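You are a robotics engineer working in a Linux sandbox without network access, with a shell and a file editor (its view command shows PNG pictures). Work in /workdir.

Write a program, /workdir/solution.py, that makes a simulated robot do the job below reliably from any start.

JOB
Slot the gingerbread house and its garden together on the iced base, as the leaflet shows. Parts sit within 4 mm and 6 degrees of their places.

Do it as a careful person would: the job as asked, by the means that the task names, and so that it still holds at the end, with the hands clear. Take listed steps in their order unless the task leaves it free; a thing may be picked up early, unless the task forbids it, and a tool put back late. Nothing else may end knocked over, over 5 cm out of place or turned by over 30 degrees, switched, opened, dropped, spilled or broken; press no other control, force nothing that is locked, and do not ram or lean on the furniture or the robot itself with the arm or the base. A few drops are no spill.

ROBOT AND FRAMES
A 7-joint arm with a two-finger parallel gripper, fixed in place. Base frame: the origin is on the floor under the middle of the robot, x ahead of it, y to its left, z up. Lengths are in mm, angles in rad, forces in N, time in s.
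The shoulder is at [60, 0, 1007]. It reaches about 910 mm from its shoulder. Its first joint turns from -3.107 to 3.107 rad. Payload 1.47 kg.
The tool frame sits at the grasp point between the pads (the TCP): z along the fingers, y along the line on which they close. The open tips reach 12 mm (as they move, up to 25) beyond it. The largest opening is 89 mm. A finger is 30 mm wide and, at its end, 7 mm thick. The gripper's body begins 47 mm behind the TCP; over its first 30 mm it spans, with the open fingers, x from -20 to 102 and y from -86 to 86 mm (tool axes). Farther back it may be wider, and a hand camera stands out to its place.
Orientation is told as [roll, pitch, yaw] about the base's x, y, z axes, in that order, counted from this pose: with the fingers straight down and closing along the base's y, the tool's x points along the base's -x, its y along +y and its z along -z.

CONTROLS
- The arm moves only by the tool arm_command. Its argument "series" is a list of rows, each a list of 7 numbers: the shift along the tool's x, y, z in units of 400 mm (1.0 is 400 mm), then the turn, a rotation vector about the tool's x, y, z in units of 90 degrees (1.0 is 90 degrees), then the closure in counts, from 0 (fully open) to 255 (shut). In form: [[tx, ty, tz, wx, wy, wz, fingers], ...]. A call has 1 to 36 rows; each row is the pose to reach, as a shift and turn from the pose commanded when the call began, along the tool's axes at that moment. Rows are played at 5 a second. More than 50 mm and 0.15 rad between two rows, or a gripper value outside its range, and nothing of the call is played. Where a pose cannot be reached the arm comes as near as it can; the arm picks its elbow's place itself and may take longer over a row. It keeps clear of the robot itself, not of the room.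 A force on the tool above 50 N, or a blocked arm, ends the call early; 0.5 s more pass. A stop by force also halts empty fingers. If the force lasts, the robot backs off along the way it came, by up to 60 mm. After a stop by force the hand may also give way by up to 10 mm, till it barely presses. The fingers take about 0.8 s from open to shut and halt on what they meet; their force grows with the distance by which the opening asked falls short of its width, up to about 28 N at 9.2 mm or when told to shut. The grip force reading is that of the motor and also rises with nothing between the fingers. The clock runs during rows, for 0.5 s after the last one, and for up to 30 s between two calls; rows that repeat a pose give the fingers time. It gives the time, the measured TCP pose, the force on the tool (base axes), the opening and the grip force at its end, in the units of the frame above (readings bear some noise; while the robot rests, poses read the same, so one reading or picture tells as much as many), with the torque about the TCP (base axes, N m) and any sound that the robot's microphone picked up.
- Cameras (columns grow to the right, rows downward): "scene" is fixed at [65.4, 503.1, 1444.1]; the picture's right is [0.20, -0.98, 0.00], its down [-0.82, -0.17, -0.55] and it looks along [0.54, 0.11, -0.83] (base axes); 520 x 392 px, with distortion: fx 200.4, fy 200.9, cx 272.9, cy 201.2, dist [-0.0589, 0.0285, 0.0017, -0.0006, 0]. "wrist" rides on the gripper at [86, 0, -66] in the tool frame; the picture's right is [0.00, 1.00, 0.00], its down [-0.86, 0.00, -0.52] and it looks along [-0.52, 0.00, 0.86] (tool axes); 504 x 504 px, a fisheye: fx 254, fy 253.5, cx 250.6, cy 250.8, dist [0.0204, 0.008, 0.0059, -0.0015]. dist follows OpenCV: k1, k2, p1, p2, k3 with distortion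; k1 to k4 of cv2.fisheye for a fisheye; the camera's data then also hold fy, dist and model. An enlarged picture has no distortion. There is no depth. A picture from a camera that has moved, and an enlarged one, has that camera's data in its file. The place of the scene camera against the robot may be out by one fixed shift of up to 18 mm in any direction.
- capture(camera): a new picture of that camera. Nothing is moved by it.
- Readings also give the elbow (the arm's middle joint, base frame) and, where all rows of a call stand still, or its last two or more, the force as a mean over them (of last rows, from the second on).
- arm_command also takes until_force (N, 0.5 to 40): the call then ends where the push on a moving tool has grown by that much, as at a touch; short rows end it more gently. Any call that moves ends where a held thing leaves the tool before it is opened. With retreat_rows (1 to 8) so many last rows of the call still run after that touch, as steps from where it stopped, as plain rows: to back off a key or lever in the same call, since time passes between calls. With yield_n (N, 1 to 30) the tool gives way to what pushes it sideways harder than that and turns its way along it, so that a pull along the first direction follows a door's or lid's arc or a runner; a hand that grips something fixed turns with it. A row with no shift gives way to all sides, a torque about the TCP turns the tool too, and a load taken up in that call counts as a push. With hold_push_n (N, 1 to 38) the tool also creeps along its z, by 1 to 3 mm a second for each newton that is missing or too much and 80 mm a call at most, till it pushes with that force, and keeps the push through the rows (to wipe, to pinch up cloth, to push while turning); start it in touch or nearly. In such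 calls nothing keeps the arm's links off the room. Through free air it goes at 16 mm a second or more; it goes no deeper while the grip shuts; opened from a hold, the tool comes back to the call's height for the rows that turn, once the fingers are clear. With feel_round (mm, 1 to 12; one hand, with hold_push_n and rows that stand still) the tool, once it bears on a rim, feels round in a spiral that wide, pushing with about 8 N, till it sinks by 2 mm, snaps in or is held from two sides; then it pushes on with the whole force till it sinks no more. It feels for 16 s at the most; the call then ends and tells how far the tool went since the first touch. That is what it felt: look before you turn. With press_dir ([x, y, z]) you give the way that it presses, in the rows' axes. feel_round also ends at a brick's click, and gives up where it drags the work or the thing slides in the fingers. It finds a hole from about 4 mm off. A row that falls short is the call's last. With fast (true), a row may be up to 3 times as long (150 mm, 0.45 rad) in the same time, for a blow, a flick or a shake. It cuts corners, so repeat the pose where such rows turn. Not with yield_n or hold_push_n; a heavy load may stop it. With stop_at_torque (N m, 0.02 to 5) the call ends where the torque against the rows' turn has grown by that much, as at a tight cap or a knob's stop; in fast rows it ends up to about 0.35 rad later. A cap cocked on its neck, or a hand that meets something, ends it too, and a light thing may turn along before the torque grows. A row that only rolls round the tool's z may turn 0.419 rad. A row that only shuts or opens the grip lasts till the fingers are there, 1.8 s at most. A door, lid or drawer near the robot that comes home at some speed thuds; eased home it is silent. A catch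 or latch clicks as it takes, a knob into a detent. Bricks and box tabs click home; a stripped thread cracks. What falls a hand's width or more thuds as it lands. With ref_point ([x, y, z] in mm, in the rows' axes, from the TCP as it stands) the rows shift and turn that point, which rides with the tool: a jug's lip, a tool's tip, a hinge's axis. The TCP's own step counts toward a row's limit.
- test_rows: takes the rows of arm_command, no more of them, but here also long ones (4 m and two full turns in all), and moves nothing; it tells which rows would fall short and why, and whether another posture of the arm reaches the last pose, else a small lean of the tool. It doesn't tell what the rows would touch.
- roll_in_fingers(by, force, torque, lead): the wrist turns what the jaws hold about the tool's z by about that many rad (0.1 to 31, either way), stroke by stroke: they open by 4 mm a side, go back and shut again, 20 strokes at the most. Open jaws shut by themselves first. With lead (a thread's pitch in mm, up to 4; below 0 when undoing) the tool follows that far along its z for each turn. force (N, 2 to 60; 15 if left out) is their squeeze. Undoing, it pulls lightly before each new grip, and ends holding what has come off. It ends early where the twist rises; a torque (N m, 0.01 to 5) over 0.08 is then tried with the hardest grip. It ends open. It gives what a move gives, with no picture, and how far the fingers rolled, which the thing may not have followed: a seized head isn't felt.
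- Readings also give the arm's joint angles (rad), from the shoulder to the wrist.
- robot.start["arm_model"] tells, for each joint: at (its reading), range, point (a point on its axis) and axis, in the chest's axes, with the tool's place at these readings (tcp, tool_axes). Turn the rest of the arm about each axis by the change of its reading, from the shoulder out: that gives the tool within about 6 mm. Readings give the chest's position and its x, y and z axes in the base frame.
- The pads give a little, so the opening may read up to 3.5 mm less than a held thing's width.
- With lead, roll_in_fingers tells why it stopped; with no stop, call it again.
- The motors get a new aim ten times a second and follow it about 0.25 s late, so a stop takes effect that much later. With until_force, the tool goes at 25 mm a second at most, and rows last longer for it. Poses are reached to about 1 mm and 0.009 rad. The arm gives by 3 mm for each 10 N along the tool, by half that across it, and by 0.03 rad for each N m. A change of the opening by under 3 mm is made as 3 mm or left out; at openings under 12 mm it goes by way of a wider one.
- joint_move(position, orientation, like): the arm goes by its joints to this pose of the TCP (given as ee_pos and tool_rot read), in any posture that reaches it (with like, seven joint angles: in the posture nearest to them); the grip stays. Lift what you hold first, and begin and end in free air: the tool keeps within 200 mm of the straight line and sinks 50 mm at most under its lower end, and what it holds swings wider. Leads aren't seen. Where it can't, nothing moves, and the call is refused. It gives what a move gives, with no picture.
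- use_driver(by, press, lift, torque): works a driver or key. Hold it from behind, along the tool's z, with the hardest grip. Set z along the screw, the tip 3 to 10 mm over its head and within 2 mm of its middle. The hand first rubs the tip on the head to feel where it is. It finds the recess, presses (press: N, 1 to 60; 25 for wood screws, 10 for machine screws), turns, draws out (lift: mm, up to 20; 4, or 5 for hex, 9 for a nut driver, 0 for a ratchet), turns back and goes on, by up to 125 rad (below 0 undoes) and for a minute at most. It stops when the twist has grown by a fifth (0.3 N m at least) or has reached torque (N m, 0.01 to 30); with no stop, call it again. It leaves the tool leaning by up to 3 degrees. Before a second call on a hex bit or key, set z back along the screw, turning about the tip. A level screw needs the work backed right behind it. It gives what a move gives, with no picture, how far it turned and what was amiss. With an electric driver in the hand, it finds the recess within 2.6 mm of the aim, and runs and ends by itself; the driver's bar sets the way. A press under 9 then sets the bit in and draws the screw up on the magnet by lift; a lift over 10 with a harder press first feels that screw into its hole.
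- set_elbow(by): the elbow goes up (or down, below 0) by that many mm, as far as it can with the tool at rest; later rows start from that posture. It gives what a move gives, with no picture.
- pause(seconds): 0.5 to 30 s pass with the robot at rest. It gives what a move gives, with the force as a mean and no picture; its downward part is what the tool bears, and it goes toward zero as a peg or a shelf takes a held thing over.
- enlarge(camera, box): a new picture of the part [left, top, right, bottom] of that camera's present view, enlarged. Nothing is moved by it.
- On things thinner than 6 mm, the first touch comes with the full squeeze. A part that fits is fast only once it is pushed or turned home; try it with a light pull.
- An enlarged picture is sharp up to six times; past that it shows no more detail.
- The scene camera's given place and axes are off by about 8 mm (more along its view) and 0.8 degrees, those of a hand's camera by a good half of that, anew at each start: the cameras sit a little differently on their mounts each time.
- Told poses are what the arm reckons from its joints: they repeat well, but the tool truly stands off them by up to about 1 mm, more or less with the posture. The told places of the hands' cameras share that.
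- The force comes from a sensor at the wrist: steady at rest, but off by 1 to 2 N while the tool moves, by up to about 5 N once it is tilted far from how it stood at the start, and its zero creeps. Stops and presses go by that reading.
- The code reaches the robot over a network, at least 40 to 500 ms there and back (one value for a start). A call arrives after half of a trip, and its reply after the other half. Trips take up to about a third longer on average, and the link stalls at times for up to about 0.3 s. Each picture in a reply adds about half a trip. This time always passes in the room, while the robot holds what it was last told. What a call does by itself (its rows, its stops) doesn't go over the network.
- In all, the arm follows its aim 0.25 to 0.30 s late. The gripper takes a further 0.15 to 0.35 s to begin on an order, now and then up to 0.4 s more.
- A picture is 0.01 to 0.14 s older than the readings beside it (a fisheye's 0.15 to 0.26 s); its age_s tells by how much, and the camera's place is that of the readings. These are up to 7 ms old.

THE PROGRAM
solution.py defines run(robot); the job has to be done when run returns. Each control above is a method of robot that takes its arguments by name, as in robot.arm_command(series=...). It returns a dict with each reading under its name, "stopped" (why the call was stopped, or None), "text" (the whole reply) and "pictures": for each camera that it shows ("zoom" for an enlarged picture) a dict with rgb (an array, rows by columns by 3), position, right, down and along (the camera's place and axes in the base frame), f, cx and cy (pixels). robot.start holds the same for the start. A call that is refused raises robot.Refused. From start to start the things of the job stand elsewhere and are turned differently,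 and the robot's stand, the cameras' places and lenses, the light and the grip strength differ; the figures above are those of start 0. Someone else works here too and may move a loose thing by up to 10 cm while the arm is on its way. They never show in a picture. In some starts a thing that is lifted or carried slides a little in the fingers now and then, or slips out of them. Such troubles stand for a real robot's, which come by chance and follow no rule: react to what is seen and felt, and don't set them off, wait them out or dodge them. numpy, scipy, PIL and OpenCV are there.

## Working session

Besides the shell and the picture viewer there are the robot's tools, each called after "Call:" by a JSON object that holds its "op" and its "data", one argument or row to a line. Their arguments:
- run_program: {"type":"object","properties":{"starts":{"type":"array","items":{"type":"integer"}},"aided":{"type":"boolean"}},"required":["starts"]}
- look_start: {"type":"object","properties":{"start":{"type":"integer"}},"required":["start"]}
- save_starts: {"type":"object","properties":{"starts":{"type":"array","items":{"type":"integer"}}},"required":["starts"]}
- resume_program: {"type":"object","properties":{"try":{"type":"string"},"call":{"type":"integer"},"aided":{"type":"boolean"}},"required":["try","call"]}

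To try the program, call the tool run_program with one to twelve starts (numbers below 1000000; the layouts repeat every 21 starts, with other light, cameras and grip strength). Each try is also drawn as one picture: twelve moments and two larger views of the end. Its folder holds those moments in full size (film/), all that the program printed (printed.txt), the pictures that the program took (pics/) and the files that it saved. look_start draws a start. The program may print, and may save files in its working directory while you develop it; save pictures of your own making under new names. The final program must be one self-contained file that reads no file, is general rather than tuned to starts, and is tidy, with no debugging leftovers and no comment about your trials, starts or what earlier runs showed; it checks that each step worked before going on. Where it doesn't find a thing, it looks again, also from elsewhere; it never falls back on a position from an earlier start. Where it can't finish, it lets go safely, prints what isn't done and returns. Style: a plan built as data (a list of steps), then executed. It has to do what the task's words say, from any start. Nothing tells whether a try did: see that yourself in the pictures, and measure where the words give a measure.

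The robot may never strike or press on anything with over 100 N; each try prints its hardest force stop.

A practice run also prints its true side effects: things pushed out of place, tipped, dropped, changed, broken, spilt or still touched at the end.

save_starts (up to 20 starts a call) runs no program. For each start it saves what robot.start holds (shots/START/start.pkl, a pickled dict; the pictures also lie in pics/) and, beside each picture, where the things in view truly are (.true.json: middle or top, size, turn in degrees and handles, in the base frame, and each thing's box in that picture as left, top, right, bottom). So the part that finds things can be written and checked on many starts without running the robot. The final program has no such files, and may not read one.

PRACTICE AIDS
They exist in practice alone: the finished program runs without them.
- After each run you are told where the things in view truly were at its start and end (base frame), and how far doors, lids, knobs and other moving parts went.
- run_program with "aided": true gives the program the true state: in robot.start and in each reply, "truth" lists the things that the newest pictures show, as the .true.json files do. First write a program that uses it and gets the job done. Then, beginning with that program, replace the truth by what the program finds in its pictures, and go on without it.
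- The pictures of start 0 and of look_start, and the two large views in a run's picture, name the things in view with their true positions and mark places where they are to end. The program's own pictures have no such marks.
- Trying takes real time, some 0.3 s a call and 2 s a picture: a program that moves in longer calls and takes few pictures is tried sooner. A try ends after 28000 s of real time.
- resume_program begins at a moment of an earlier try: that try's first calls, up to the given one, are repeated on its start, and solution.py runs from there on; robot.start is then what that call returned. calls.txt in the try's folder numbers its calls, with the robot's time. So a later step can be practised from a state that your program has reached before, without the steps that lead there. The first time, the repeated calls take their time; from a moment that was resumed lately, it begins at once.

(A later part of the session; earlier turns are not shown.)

```bash
cd /workdir && wc -l src/* dev/*.py && cat src/00_head.py src/10_solids.py src/20_shapes.py
```

```text
   113 src/00_head.py
   174 src/10_solids.py
   105 src/20_shapes.py
   120 src/30_views.py
   137 src/40_fit.py
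   171 src/45_search.py
   205 src/50_arm.py
   109 src/60_plan.py
   106 src/65_grips.py
   356 src/70_scene.py
   205 src/80_build.py
    55 dev/S.py
     2 dev/_state.py
    55 dev/ba0.py
     2 dev/ed.py
   151 dev/hooks.py
    51 dev/kin.py
     9 dev/lay.py
    77 dev/lib0.py
    15 dev/mkresume.py
    12 dev/t1.py
    20 dev/t2.py
    31 dev/t3.py
    30 dev/t4.py
    17 dev/t5.py
    25 dev/t6.py
     9 dev/t7.py
    16 dev/t8.py
    16 dev/t9.py
    30 dev/util.py
    31 dev/x1.py
    22 dev/x10.py
    35 dev/x11.py
    40 dev/x12.py
    20 dev/x2.py
    24 dev/x3.py
     7 dev/x4.py
    21 dev/x5.py
    15 dev/x6.py
    24 dev/x7.py
    22 dev/x8.py
    26 dev/x9.py
    25 dev/xh.py
  2736 total
"""Builds the gingerbread house and its garden on the iced base, in the leaflet's order.

Every thing is known by its shape. It is found by its colours, and its pose is then measured by
fitting its outline to the pictures. Lengths are in mm, angles in rad, poses are 4 x 4 matrices.
"""

from collections import namedtuple
from contextlib import suppress
from functools import lru_cache
from itertools import product

import cv2
import numpy as np
from scipy.ndimage import gaussian_filter1d, maximum_filter, uniform_filter1d
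from scipy.spatial.transform import Rotation

X, Y, Z = np.eye(3)
DEG = np.pi / 180


# ---------------------------------------------------------------------------------------------
# Poses
# ---------------------------------------------------------------------------------------------

def unit(v):
    v = np.asarray(v, float)
    return v / (np.linalg.norm(v, axis=-1, keepdims=True) + 1e-12)


def pose(rotation=np.eye(3), position=(0, 0, 0)):
    T = np.eye(4)
    T[:3, :3], T[:3, 3] = rotation, position
    return T


def shift(x=0.0, y=0.0, z=0.0):
    return pose(position=(x, y, z))


def turn(axis, angle):
    return pose(Rotation.from_rotvec(np.multiply(axis, angle)).as_matrix())


def spot(x, y, z=0.0, yaw=0.0):
    return shift(x, y, z) @ turn(Z, yaw)


def inverse(T):
    return pose(T[:3, :3].T, -T[:3, :3].T @ T[:3, 3])


def twist(step):
    """The pose given by a shift and a rotation vector."""
    return pose(Rotation.from_rotvec(step[3:]).as_matrix(), step[:3])


def between(A, B):
    """The shift and the rotation vector from A to B, in A's axes."""
    T = inverse(A) @ B
    return np.r_[T[:3, 3], Rotation.from_matrix(T[:3, :3]).as_rotvec()]


def apart(A, B):
    """The distance and the angle between two poses."""
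    step = between(A, B)
    return np.linalg.norm(step[:3]), np.linalg.norm(step[3:])


def carry(T, points):
    return np.asarray(points, float) @ T[:3, :3].T + T[:3, 3]


def bearing(v):
    return np.arctan2(v[1], v[0])


def wrap(angle):
    return (angle + np.pi) % (2 * np.pi) - np.pi


def ramp(value, low, high):
    return np.clip((value - low) / (high - low), 0, 1)


class Frame:
    """A pose that rides on another one."""

    def __init__(self, local, parent=None):
        self.local, self.parent = local, parent

    @property
    def pose(self):
        return self.local if self.parent is None else self.parent.pose @ self.local

    @property
    def position(self):
        return self.pose[:3, 3]

    def put(self, T, parent=None):
        self.local, self.parent = (T if parent is None else inverse(parent.pose) @ T), parent

    def rides_on(self, frame):
        return self is frame or (self.parent is not None and self.parent.rides_on(frame))


class Body(Frame):
    """A thing of known shape."""

    def __init__(self, name, shape, local, parent=None):
        super().__init__(local, parent)
        self.name, self.shape = name, shape


# ---------------------------------------------------------------------------------------------
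# Solids
# ---------------------------------------------------------------------------------------------

Edges = namedtuple("Edges", "points tangents left right colours")


class Region:
    """The signed distance to a flat outline with holes."""

    def __init__(self, outline, holes=()):
        outline = np.array(outline, float)
        self.cell = max(0.2, np.ptp(outline, axis=0).max() / 700)
        self.low, self.high = outline.min(0) - 20, outline.max(0) + 20
        mask = np.zeros(np.ceil((self.high - self.low) / self.cell).astype(int)[::-1] + 1, np.uint8)
        for fill, loop in [(1, outline)] + [(0, hole) for hole in holes]:
            corners = np.round((np.array(loop) - self.low) / self.cell * 16).astype(np.int32)
            cv2.fillPoly(mask, [corners], fill, shift=4)
        outside, inside = (cv2.distanceTransform(m, cv2.DIST_L2, 0) for m in (1 - mask, mask))
        self.field = (outside - inside) * self.cell

    def distance(self, u, v):
        near_u, near_v = np.clip(u, self.low[0], self.high[0]), np.clip(v, self.low[1], self.high[1])
        column = ((near_u - self.low[0]) / self.cell + 0.5).astype(int)
        row = ((near_v - self.low[1]) / self.cell + 0.5).astype(int)
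        return self.field[row, column] + np.hypot(u - near_u, v - near_v)


def loft_edges(rings, colours, spacing, caps=None):
    """Points along the edges of the skin over a stack of rings, with the normals on both sides."""
    onward = np.roll(rings, -1, 1)
    faces = unit(np.cross(onward[:-1] - rings[1:], onward[1:] - rings[:-1]))
    if caps is None:
        caps = unit([-np.cross(rings[0], onward[0]).sum(0), np.cross(rings[-1], onward[-1]).sum(0)])
    bands = np.concatenate([np.broadcast_to(caps[0], faces[:1].shape), faces,
                            np.broadcast_to(caps[1], faces[:1].shape)])
    colours = np.broadcast_to(colours, len(rings))[:, None].repeat(rings.shape[1], 1)
    around, along = (rings, onward, bands[:-1], bands[1:]), (rings[:-1], rings[1:], np.roll(faces, 1, 1), faces)
    start, end, left, right = (np.r_[a.reshape(-1, 3), b.reshape(-1, 3)] for a, b in zip(around, along))
    colours = np.r_[colours.ravel(), colours[:-1].ravel()]
    counts = np.ceil(np.linalg.norm(end - start, axis=1) / spacing).astype(int)
    edge = np.repeat(np.arange(len(counts)), counts)
    share = (np.arange(len(edge)) - (np.cumsum(counts) - counts)[edge] + 0.5) / counts[edge]
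    points = start[edge] + share[:, None] * (end - start)[edge]
    return Edges(points, unit(end - start)[edge], left[edge], right[edge], colours[edge])


def joined(edge_sets):
    return Edges(*(np.concatenate(field) for field in zip(*edge_sets)))


def counterclockwise(loop):
    loop = np.array(loop, float)
    onward = np.roll(loop, -1, 0)
    return loop if (loop[:, 0] * onward[:, 1] - loop[:, 1] * onward[:, 0]).sum() > 0 else loop[::-1]


class Solid:
    """A piece of a shape: its edges, and the signed distance to it."""

    def __init__(self, colour, edges, field, frame, low, high):
        self.colour, self.field, self.frame, self.back = colour, field, frame, inverse(frame)
        self.low, self.high = np.array(low, float), np.array(high, float)
        self.corners = carry(frame, list(product(*zip(low, high))))
        self.edges = Edges(carry(frame, edges.points), *(v @ frame[:3, :3].T for v in edges[1:4]), edges.colours)

    def distance(self, points, cap):
        points = carry(self.back, points)
        near = ((points > self.low - cap) & (points < self.high + cap)).all(-1)
        distance = np.full(near.shape, float(cap))
        distance[near] = np.minimum(self.field(points[near]), cap)
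        return distance

    def hit(self, origin, rays, margin):
        """How far each ray goes till it comes within the margin of the solid."""
        origin, rays = carry(self.back, origin), rays @ self.frame[:3, :3] + 1e-9
        a, b = (self.low - margin - origin) / rays, (self.high + margin - origin) / rays
        enter, leave = np.maximum(np.minimum(a, b).max(1), 0), np.maximum(a, b).min(1)
        depth, through = np.full(len(rays), np.inf), np.flatnonzero(leave > enter)
        if len(through):
            steps = np.linspace(enter[through], leave[through], 40, axis=1)
            inside = self.field(origin + steps[..., None] * rays[through, None]) < margin
            depth[through] = np.where(inside, steps, np.inf).min(1)
        return depth


def prism(colour, outline, bottom, top, holes=(), frame=np.eye(4), spacing=1.5, rims_only=False):
    """An outline drawn out along z. With rims_only it is known by the rims of its top face alone."""
    region = Region(outline, holes)

    def field(p):
        across, along = region.distance(p[..., 0], p[..., 1]), np.maximum(bottom - p[..., 2], p[..., 2] - top)
        return np.hypot(np.maximum(across, 0), np.maximum(along, 0)) + np.minimum(np.maximum(across, along), 0)

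    loops = [counterclockwise(outline)] + [counterclockwise(hole)[::-1] for hole in holes]
    rings = [np.array([np.c_[loop, np.full(len(loop), z)] for z in (bottom, top)]) for loop in loops]
    edges = joined(loft_edges(ring, colour, spacing, (-Z, Z)) for ring in rings)
    if rims_only:
        edges = Edges(*(column[edges.right[:, 2] > 0.9] for column in edges))
        edges = edges._replace(left=0.01 * edges.left - Z)
    return Solid(colour, edges, field, frame, [*loops[0].min(0), bottom], [*loops[0].max(0), top])


def lathe(colour, profile, frame=np.eye(4), sides=24, spacing=2.0):
    """The solid swept by a profile of (radius, height), listed from the bottom up."""
    region = Region(mirrored(profile))
    rings = np.array([np.c_[circle(r, count=sides), np.full(sides, z)] for r, z in profile])
    return Solid(colour, loft_edges(rings, colour, spacing),
                 lambda p: region.distance(np.hypot(p[..., 0], p[..., 1]), p[..., 2]),
                 frame, rings.min((0, 1)), rings.max((0, 1)))


def circle(radius, x=0.0, y=0.0, count=24, first=0.0, last=None):
    angles = np.linspace(0, 2 * np.pi, count, endpoint=False) if last is None else np.linspace(first, last, count)
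    return np.c_[x + radius * np.cos(angles), y + radius * np.sin(angles)]


def rectangle(length, width, x=0.0, y=0.0, corner=0.0):
    return np.concatenate([
        circle(corner, x + sx * (length / 2 - corner), y + sy * (width / 2 - corner),
               5 if corner else 1, k * np.pi / 2, (k + 1) * np.pi / 2)
        for k, (sx, sy) in enumerate([(1, 1), (-1, 1), (-1, -1), (1, -1)])])


def mirrored(half):
    """The whole outline from its right half, listed from the bottom up."""
    half = np.array(half, float)
    return np.r_[half, half[half[:, 0] > 0][::-1] * (-1, 1)]


class Shape:
    """A union of solids. The more gloss, the more its edges count even where their colour is off."""

    def __init__(self, *solids, gloss=0.0):
        self.solids, self.gloss = solids, gloss
        self.low = np.min([solid.corners.min(0) for solid in solids], 0)
        self.high = np.max([solid.corners.max(0) for solid in solids], 0)
        self.centre, self.radius = (self.low + self.high) / 2, np.linalg.norm(self.high - self.low) / 2
        edges = joined(solid.edges for solid in solids)
        on_skin = np.abs(self.distance(edges.points)) < 0.7
        self.edges = Edges(*(field[on_skin] for field in edges))
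        _, sparse = np.unique(np.round(self.edges.points / 3), axis=0, return_index=True)
        self.points = self.edges.points[sparse]

    def distance(self, points, cap=3.0):
        """The signed distance of the points, told up to the cap."""
        near = ((points > self.low - cap) & (points < self.high + cap)).all(-1)
        distance = np.full(near.shape, float(cap))
        if near.any():
            distance[near] = np.min([solid.distance(points[near], cap) for solid in self.solids], 0)
        return distance


def carry_many(poses, points):
    return points @ poses[:, :3, :3].transpose(0, 2, 1) + poses[:, None, :3, 3]


def clearance(shape, poses, bodies, cap):
    """The least distance from the bodies of a shape at each of the poses, told up to the cap."""
    poses = np.reshape(poses, (-1, 4, 4))
    least = np.full(len(poses), float(cap))
    for body in bodies:
        there = inverse(body.pose) @ poses
        back = np.linalg.inv(there)
        near = least > -1
        for one, other, placed in ((shape, body.shape, there), (body.shape, shape, back)):
            corners = carry_many(placed, np.array(list(product(*zip(one.low, one.high)))))
            near &= ((corners.min(1) < other.high + cap) & (corners.max(1) > other.low - cap)).all(1)
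        for one, other, placed in ((shape, body.shape, there), (body.shape, shape, back)):
            if near.any():
                least[near] = np.minimum(least[near], other.distance(carry_many(placed[near], one.points), cap).min(1))
    return least


# ---------------------------------------------------------------------------------------------
# The kit, and the hand
# ---------------------------------------------------------------------------------------------

BROWN, CHOCOLATE, DARK_GREEN, LIGHT_GREEN, RED, WHITE, MINT, ORANGE, INK, PLAIN = range(10)
BLACK = CHOCOLATE

THICK = 6.0
PLAY = 1.2
BOARD = 20.0
DEPTH = 8.0
STOCK_DEPTH = 11.0
SLOPE = np.arctan(0.8)
UPRIGHT = turn(X, np.pi / 2)
SIDEWAYS = pose(np.c_[Y, Z, X])


def plate(colour, half):
    """A flat part that stands on the origin, along x."""
    return Shape(prism(colour, mirrored(half), -THICK / 2, THICK / 2, frame=UPRIGHT))


def slot(length, x, y):
    return rectangle(length + 1.6, THICK + PLAY, x, y)


def slot_across(length, x, y):
    return rectangle(THICK + PLAY, length + 1.6, x, y)


def iced_base():
    holes = [slot(30, 0, -12), circle(12.25, -112, 70), slot(120, 0, 0), slot(120, 0, 80)]
    for side in (-1, 1):
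        holes += [slot_across(112, 45 * side, 40), slot(70, 78 * side, -94), circle(4.5, 34 * side, -58),
                  slot(30, 102 * side, -35), slot_across(30, 102 * side, -35)]
    return Shape(prism(WHITE, rectangle(268, 218, corner=15), -DEPTH, 0, holes, spacing=2, rims_only=True),
                 prism(PLAIN, rectangle(280, 230), -BOARD, -DEPTH, spacing=5),
                 *(prism(BROWN, circle(8, 0, -32 - 21 * k), 0, 0.8) for k in range(4)))


def candy_cane():
    path = np.r_[np.linspace((0, 0), (0, 53), 14), circle(9, 9, 53, 8, np.pi, 0)[1:], [(18, 49)]]
    stripes = []
    for k, (start, end) in enumerate(zip(path, path[1:])):
        frame = shift(start[0], 0, start[1]) @ turn(Y, np.arctan2(*(end - start)))
        stripes.append(lathe(RED if k % 2 else WHITE, [(4, 0), (4, np.linalg.norm(end - start))], frame, 16, 1.1))
    return Shape(*stripes)


def sugar_snowman():
    return Shape(
        lathe(WHITE, [(11.5, 0), (11.5, 10), (14, 12.5), (15, 16.5), (14.2, 21.5), (12, 26), (9.5, 29)]),
        lathe(RED, [(10.2, 29), (10.8, 30.5), (10.2, 32)]),
        lathe(WHITE, [(9, 32), (10.6, 35), (11, 38), (10.4, 41.5), (8.5, 45)]),
        lathe(CHOCOLATE, [(11.7, 45), (11.7, 47)]),
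        lathe(CHOCOLATE, [(7, 47), (7, 57)]),
        lathe(ORANGE, [(1.3, 10), (1.3, 15)], shift(z=38) @ UPRIGHT, 12, 0.7), gloss=0.7)


TREE = [(15, 0), (15, 12), (27, 12), (16.7, 31), (22.7, 31), (12.3, 49), (17.4, 49)]
WALL = plate(BROWN, [(56, 0), (56, 62), (45, 62), (43.6, 59), (43.6, 31), (36.4, 31), (36.4, 59), (35, 62)])
GABLE = plate(BROWN, [(40, 0), (41.4, 3), (41.4, 32), (48.6, 32), (48.6, 3), (50, 0), (60, 0), (60, 60), (41, 75.2),
                      (45, 80.2), (45.3, 83.2), (37.2, 89.7), (34.2, 88.8), (30.1, 83.9), (0, 108)])
DOOR = plate(CHOCOLATE, np.r_[[(15, 0)], circle(15, 0, 34, 5, 0, np.pi / 2).round(6)])
FENCE = plate(BROWN, [(35, 0), (35, 29.6), (28, 36.4), (21, 29.5), (14, 36.4), (7, 29.5), (0, 36.4)])
DARK_TREE = plate(DARK_GREEN, TREE + [(6.7, 66), (5, 66), (3.6, 63), (3.6, 33)])
LIGHT_TREE = plate(LIGHT_GREEN, [(3.6, 34.6), (3.6, 3), (5, 0)] + TREE + [(0, 76)])
ROOF = Shape(prism(BROWN, rectangle(90, 124), 0, THICK, [rectangle(16, 8, 0, y) for y in (-40, 40)]),
             lathe(RED, [(9, 6), (9, 16), (7.5, 20.5), (4.5, 23), (0.5, 24)]))
CHIMNEY = Shape(prism(BROWN, mirrored([(0, 12), (14.6, 0.3), (15, 1), (15, 38)]), -13, 13, frame=UPRIGHT),
                prism(WHITE, rectangle(31.6, 27.6, corner=1.5), 38, 40.5))
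CANE = candy_cane()
SNOWMAN = sugar_snowman()
BASE = iced_base()
RACK = Shape(prism(WHITE, rectangle(272, 300, 0, -115, 12), -BOARD, 0, spacing=3, rims_only=True))
TRAY = Shape(prism(MINT, rectangle(271, 300, 0, -68, 12), -BOARD, 0, spacing=3, rims_only=True))
LEANING = turn(X, 60 * DEG)
LEAFLET = Shape(prism(PLAIN, rectangle(430, 305, 0, 150), -4, 4, frame=LEANING, spacing=4),
                prism(PLAIN, rectangle(430, 150, 0, 75), 0, 3, spacing=8))
TABLE = Shape(prism(PLAIN, rectangle(3000, 3000), -40, 0, spacing=3000))


def fingertip(opening):
    return np.interp(opening, [22, 47, 70, 89], [25, 23.5, 19, 12])


@lru_cache(maxsize=None)
def hand(opening):
    """The gripper, the hand camera and the wrist, in the tool frame."""
    pad, tip = opening / 2, fingertip(opening)
    knuckle = np.interp(opening, [0, 22, 47, 89], [53, 62, 73, 86])
    solids = [prism(BLACK, mirrored([(22, -45), (26, -52), (38, -110), (38, -165)]), -54, 54, frame=UPRIGHT, spacing=3),
              prism(BLACK, rectangle(24, 30, -47), -125, -82, spacing=3),
              lathe(BLACK, [(46, -300), (46, -165)], spacing=6)]
    for side in (-1, 1):
        links = [(pad + 1, tip - 40), (pad + 16, tip - 38), (pad + 22, tip - 44), (knuckle - 6, tip - 62),
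                 (knuckle, tip - 68), (knuckle, tip - 80), (pad + 1, tip - 80)]
        solids += [prism(BLACK, rectangle(30, 7, 0, side * (pad + 3.5)), tip - 40, tip, spacing=3),
                   prism(BLACK, rectangle(20, 7, 0, side * (pad + 10.5)), tip - 45, tip - 8, spacing=3),
                   prism(BLACK, np.multiply(links, (side, 1)), -18, 18, frame=SIDEWAYS, spacing=3)]
    camera = prism(BLACK, [(30, -135), (30, -100), (74, -66), (100, -62), (111, -75), (111, -110)], -18, 18,
                   frame=UPRIGHT, spacing=3)
    return Shape(*solids), Shape(*solids, camera)
```

```bash
cd /workdir && cat src/30_views.py src/40_fit.py
```

```text
# ---------------------------------------------------------------------------------------------
# Pictures
# ---------------------------------------------------------------------------------------------

def likeness(colour, pixels):
    """How much white-balanced pixels, with white near 1, look like one of the kit's colours."""
    top, bottom = pixels.max(-1), pixels.min(-1)
    red, green, blue = np.moveaxis(pixels, -1, 0)
    hue = np.arctan2(np.sqrt(3) * (green - blue), 2 * red - green - blue) / DEG
    strength = (top - bottom) / (top + 0.05)

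    def tinted(low, high, least, soft=5):
        return ramp(hue, low - soft, low) * ramp(-hue, -high - soft, -high) * ramp(strength, 0.6 * least, least)

    if colour == BROWN:
        return tinted(13, 36, 0.33)
    if colour == ORANGE:
        return tinted(20, 45, 0.5)
    if colour == RED:
        return tinted(-14, 6, 0.4)
    if colour == LIGHT_GREEN:
        return tinted(72, 108, 0.35, 8)
    if colour == DARK_GREEN:
        return tinted(120, 160, 0.45, 8)
    if colour == MINT:
        return tinted(115, 165, 0.13, 12) * ramp(-strength, -0.55, -0.42) * ramp(top, 0.2, 0.35)
    if colour == CHOCOLATE:
        return ramp(-top, -0.5, -0.35)
    return ramp(-strength, -0.2, -0.1) * ramp(top, 0.35, 0.55)


class Camera(Frame):
    """Where a camera sits, and the gains that take out its colour cast."""

    def __init__(self, local):
        super().__init__(local)
        self.gains = np.ones(3)


def told_pose(picture):
    axes = np.c_[picture["right"], picture["down"], picture["along"]]
    return pose(Rotation.from_matrix(axes).as_matrix(), picture["position"])


class View:
    """A picture, with the camera that took it, what carried that camera, and the hand as it was."""

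    def __init__(self, picture, camera, carrier, hand_body):
        self.picture, self.camera, self.carrier, self.hand = picture, camera, carrier, hand_body
        self.height, self.width = picture["rgb"].shape[:2]
        self.focus = np.array([picture["f"], picture.get("fy", picture["f"])])
        self.middle = np.array([picture["cx"], picture["cy"]])
        self.balance()

    def balance(self):
        pixels = self.picture["rgb"] * self.camera.gains
        self.pixels = (pixels / max(np.percentile(pixels.min(-1), 85), 110)).astype(np.float32)

    @property
    def pose(self):
        return self.carrier.pose @ self.camera.local

    def project(self, points):
        x, y, z = np.moveaxis(carry(inverse(self.pose), points), -1, 0)
        model, k = self.picture.get("model"), self.picture.get("dist")
        if model == "fisheye":
            radius = np.hypot(x, y) + 1e-9
            angle = np.arctan2(radius, z)
            bent = angle * np.polyval([k[3], k[2], k[1], k[0], 1], np.minimum(angle, 1.5) ** 2) / radius
            a, b = x * bent, y * bent
        else:
            a, b = x / np.maximum(z, 1e-3), y / np.maximum(z, 1e-3)
        if model == "radial":
            square = np.minimum(a * a + b * b, 9)
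            bent = np.maximum(np.polyval([k[4], k[1], k[0], 1], square), 0.8)
            a, b = (a * bent + 2 * k[2] * a * b + k[3] * (square + 2 * a * a),
                    b * bent + 2 * k[3] * a * b + k[2] * (square + 2 * b * b))
        return np.stack([a, b], -1) * self.focus + self.middle

    def shows(self, places, border=2.0):
        inside = ((places > border) & (places < np.array([self.width, self.height]) - 1 - border)).all(-1)
        if self.picture.get("model") == "fisheye":
            inside &= np.linalg.norm(places - self.middle, axis=-1) < 275
        return inside

    def sample(self, places, image=None):
        places = np.clip(places, -10, 1000).astype(np.float32)
        return cv2.remap(self.pixels if image is None else image, places[..., 0], places[..., 1],
                         cv2.INTER_LINEAR, borderMode=cv2.BORDER_REPLICATE)

    def cover(self, bodies, margin=0.0):
        """The pixels that the bodies may cover."""
        mask = np.zeros((self.height, self.width), np.uint8)
        eye = inverse(self.pose)
        for body in bodies:
            for solid in body.shape.solids:
                points = carry(body.pose, solid.edges.points)
                seen = carry(eye, points)
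                points = points[unit(seen)[:, 2] > 0.15]
                if len(points) > 2:
                    hull = cv2.convexHull(np.clip(self.project(points), -5000, 5000).astype(np.int32))
                    width = np.clip(2 * margin * self.focus[0] / np.linalg.norm(seen, axis=1).mean(), 1, 80)
                    cv2.fillConvexPoly(mask, hull, 1)
                    cv2.polylines(mask, [hull], True, 1, int(width))
        return mask

    def trace(self, points, bodies):
        """How far the rays to the points go, and the colour of what they meet."""
        origin = self.pose[:3, 3]
        rays = unit(points - origin)
        depth, colour = np.full(len(rays), np.inf), np.full(len(rays), -1)
        for body in list(bodies) + [self.hand]:
            T = body.pose
            for solid in body.shape.solids:
                hit = solid.hit(carry(inverse(T), origin), rays @ T[:3, :3], 1.5 if body is self.hand else 0)
                colour[hit < depth] = solid.colour
                depth = np.minimum(depth, hit)
        return depth, colour


# ---------------------------------------------------------------------------------------------
# Measuring poses by fitting outlines to pictures
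# ---------------------------------------------------------------------------------------------

def freedom(shifts, degrees):
    """How far a frame may be off, along and about its own axes."""
    return np.r_[np.broadcast_to(shifts, 3), np.broadcast_to(degrees, 3) * DEG] + 1e-6


class Outline:
    """The part of a body's outline that a view should show, and where the picture has it."""

    def __init__(self, view, body, scenery):
        self.view, self.body = view, body
        T, edges, eye = body.pose, body.shape.edges, view.pose[:3, 3]
        rays = unit(edges.points - carry(inverse(T), eye))
        left, right = (edges.left * rays).sum(1), (edges.right * rays).sum(1)
        across = np.cross(edges.tangents, rays)
        keep = (left * right < 0) & (np.linalg.norm(across, axis=1) > 0.25) & (edges.colours != PLAIN)
        keep &= view.shows(view.project(carry(T, edges.points)), 6)
        outward = unit(across * np.sign((across * (edges.left + edges.right)).sum(1))[:, None])[keep]
        points, colours = edges.points[keep], edges.colours[keep]
        distance = np.linalg.norm(carry(T, points) - eye, axis=1)
        depth, behind = view.trace(carry(T, points + 0.8 * outward), scenery)
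        clear = (depth > distance - 1) & ((behind != colours) | (colours == WHITE))
        depth, _ = view.trace(carry(T, points - 0.8 * outward), [b for b in scenery if b is not body])
        clear &= depth > distance - 1
        self.points, self.outward, self.colours = points[clear], outward[clear], colours[clear]
        self.tangents = edges.tangents[keep][clear]
        self.places = self.normals = self.scales = self.weights = None

    def search(self, reach):
        """Looks for each edge point in the picture, up to reach mm to either side."""
        view, T = self.view, self.body.pose
        places = view.project(carry(T, self.points))
        along = unit(view.project(carry(T, self.points + 0.1 * self.tangents)) - places)
        normals = along[:, ::-1] * (1, -1)
        scales = ((view.project(carry(T, self.points + 0.1 * self.outward)) - places) * normals).sum(1) / 0.1
        normals, scales = normals * np.sign(scales)[:, None], np.abs(scales)
        span = np.clip(reach * scales, 1.5, 70)
        offsets = np.arange(-np.ceil(span.max()) - 6, np.ceil(span.max()) + 6.1, 0.5)
        line = places[:, None] + offsets[:, None] * normals[:, None]
        profile = sum(view.sample(line + k * along[:, None]) for k in (-1, 0, 1)) / 3
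        slope = np.linalg.norm(gaussian_filter1d(profile, 1.6, axis=1, order=1), axis=2)
        like = np.zeros(slope.shape)
        for colour in np.unique(self.colours):
            like[self.colours == colour] = likeness(colour, profile[self.colours == colour])
        brightness = profile.min(2)
        inner = np.where((offsets < 0) & (offsets > -span[:, None] - 6), brightness, 0).max(1, keepdims=True)
        like *= np.where(self.colours[:, None] == WHITE, ramp(brightness / (inner + 0.01), 0.65, 0.85), 1)
        like = uniform_filter1d(like, 4, axis=1)
        peak = (slope >= np.roll(slope, 1, 1)) & (slope > np.roll(slope, -1, 1))
        border = np.maximum(np.roll(like, 5, 1) * (1 - np.roll(like, -6, 1)), self.body.shape.gloss)
        score = peak * ramp(slope, 0.008, 0.05) * border
        score *= (np.abs(offsets) <= span[:, None]) * view.shows(line, 3)
        best = np.argmax(score * (1 - 0.6 * (offsets / span[:, None]) ** 2), 1).clip(1, len(offsets) - 2)
        rows = np.arange(len(best))
        before, at, after = (slope[rows, best + k] for k in (-1, 0, 1))
        found = offsets[best] + 0.25 * np.clip((before - after) / (before - 2 * at + after - 1e-9), -1, 1)
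        self.places, self.normals, self.scales = places + found[:, None] * normals, normals, scales + 1e-6
        self.weights = ramp(score[rows, best], 0.08, 0.5)

    def misses(self):
        """By how many pixels each edge point misses, and how that changes as the point shifts."""
        points = carry(self.body.pose, self.points)
        places = self.view.project(points + np.r_[np.zeros((1, 3)), 0.01 * np.eye(3)][:, None])
        offsets = ((places - self.places) * self.normals).sum(2)
        return points, offsets[0], (offsets[1:] - offsets[0]).T / 0.01

    def matched(self):
        return self.weights * (np.abs(self.misses()[1]) < 0.6 + 0.45 * self.scales)


class Fit:
    """Moves the free frames till the bodies' outlines lie on the edges in the views.

    An edge has no say in a shift that hardly moves it, such as a shift along a plate seen edge on.
    """

    FAINT = 0.12

    def __init__(self, views, bodies, free, scenery, reach, priors=None):
        self.free = free
        self.priors = {frame: frame.local for frame in free} | (priors or {})
        self.outlines, self.information = [], None
        reaches = [reach * 0.55 ** k for k in range(8) if reach * 0.55 ** k > 0.8] + [0.7, 0.7]
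        for k, reach in enumerate(reaches):
            if k % 2 == 0:
                outlines = [Outline(view, body, scenery) for view in views for body in bodies]
                self.outlines = [outline for outline in outlines if len(outline.points) > 3]
            for outline in self.outlines:
                outline.search(reach)
            for tolerance in (0.6, 0.3, 0.2, 0.15):
                self.improve(reach * tolerance)

    def improve(self, tolerance):
        frames = list(self.free)
        stiffness = np.concatenate([self.free[frame] ** -2 for frame in frames])
        information = np.diag(stiffness)
        pull = stiffness * np.concatenate([between(self.priors[frame], frame.local) for frame in frames])
        for outline in self.outlines:
            points, misses, slopes = outline.misses()
            rates = np.zeros((len(points), len(frames), 6))
            for k, frame in enumerate(frames):
                view = outline.view
                sign = outline.body.rides_on(frame) - (view.carrier.rides_on(frame) or frame is view.camera)
                if sign:
                    T = view.pose if frame is view.camera else frame.pose
                    own = slopes @ T[:3, :3]
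                    own *= np.abs(unit(own)) > self.FAINT
                    rates[:, k] = sign * np.c_[own, np.cross(carry(inverse(T), points), own)]
            rates = rates.reshape(len(points), -1)
            weights = outline.weights / (1 + (misses / (0.3 + tolerance * outline.scales)) ** 2) ** 2
            weights = weights / (0.7 + 0.2 * outline.scales) ** 2
            information += rates.T @ (weights[:, None] * rates)
            pull += rates.T @ (weights * misses)
        for frame, step in zip(frames, np.linalg.solve(information, -pull).reshape(-1, 6)):
            frame.local = frame.local @ twist(step)
        self.information = information

    def support(self, body, view=None):
        """How many of the body's edge points were found in their place, and what share that is."""
        matches = [outline.matched() for outline in self.outlines
                   if outline.body is body and view in (None, outline.view)]
        matches = np.concatenate(matches + [[0]])
        return matches.sum(), matches.mean()

    def finds(self, body):
        found, share = self.support(body)
        return found >= 15 and share >= 0.4

    def spread(self, frame):
        """How far off the frame may still be."""
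        k = 6 * list(self.free).index(frame)
        return np.sqrt(np.diag(np.linalg.inv(self.information))[k:k + 6])
```

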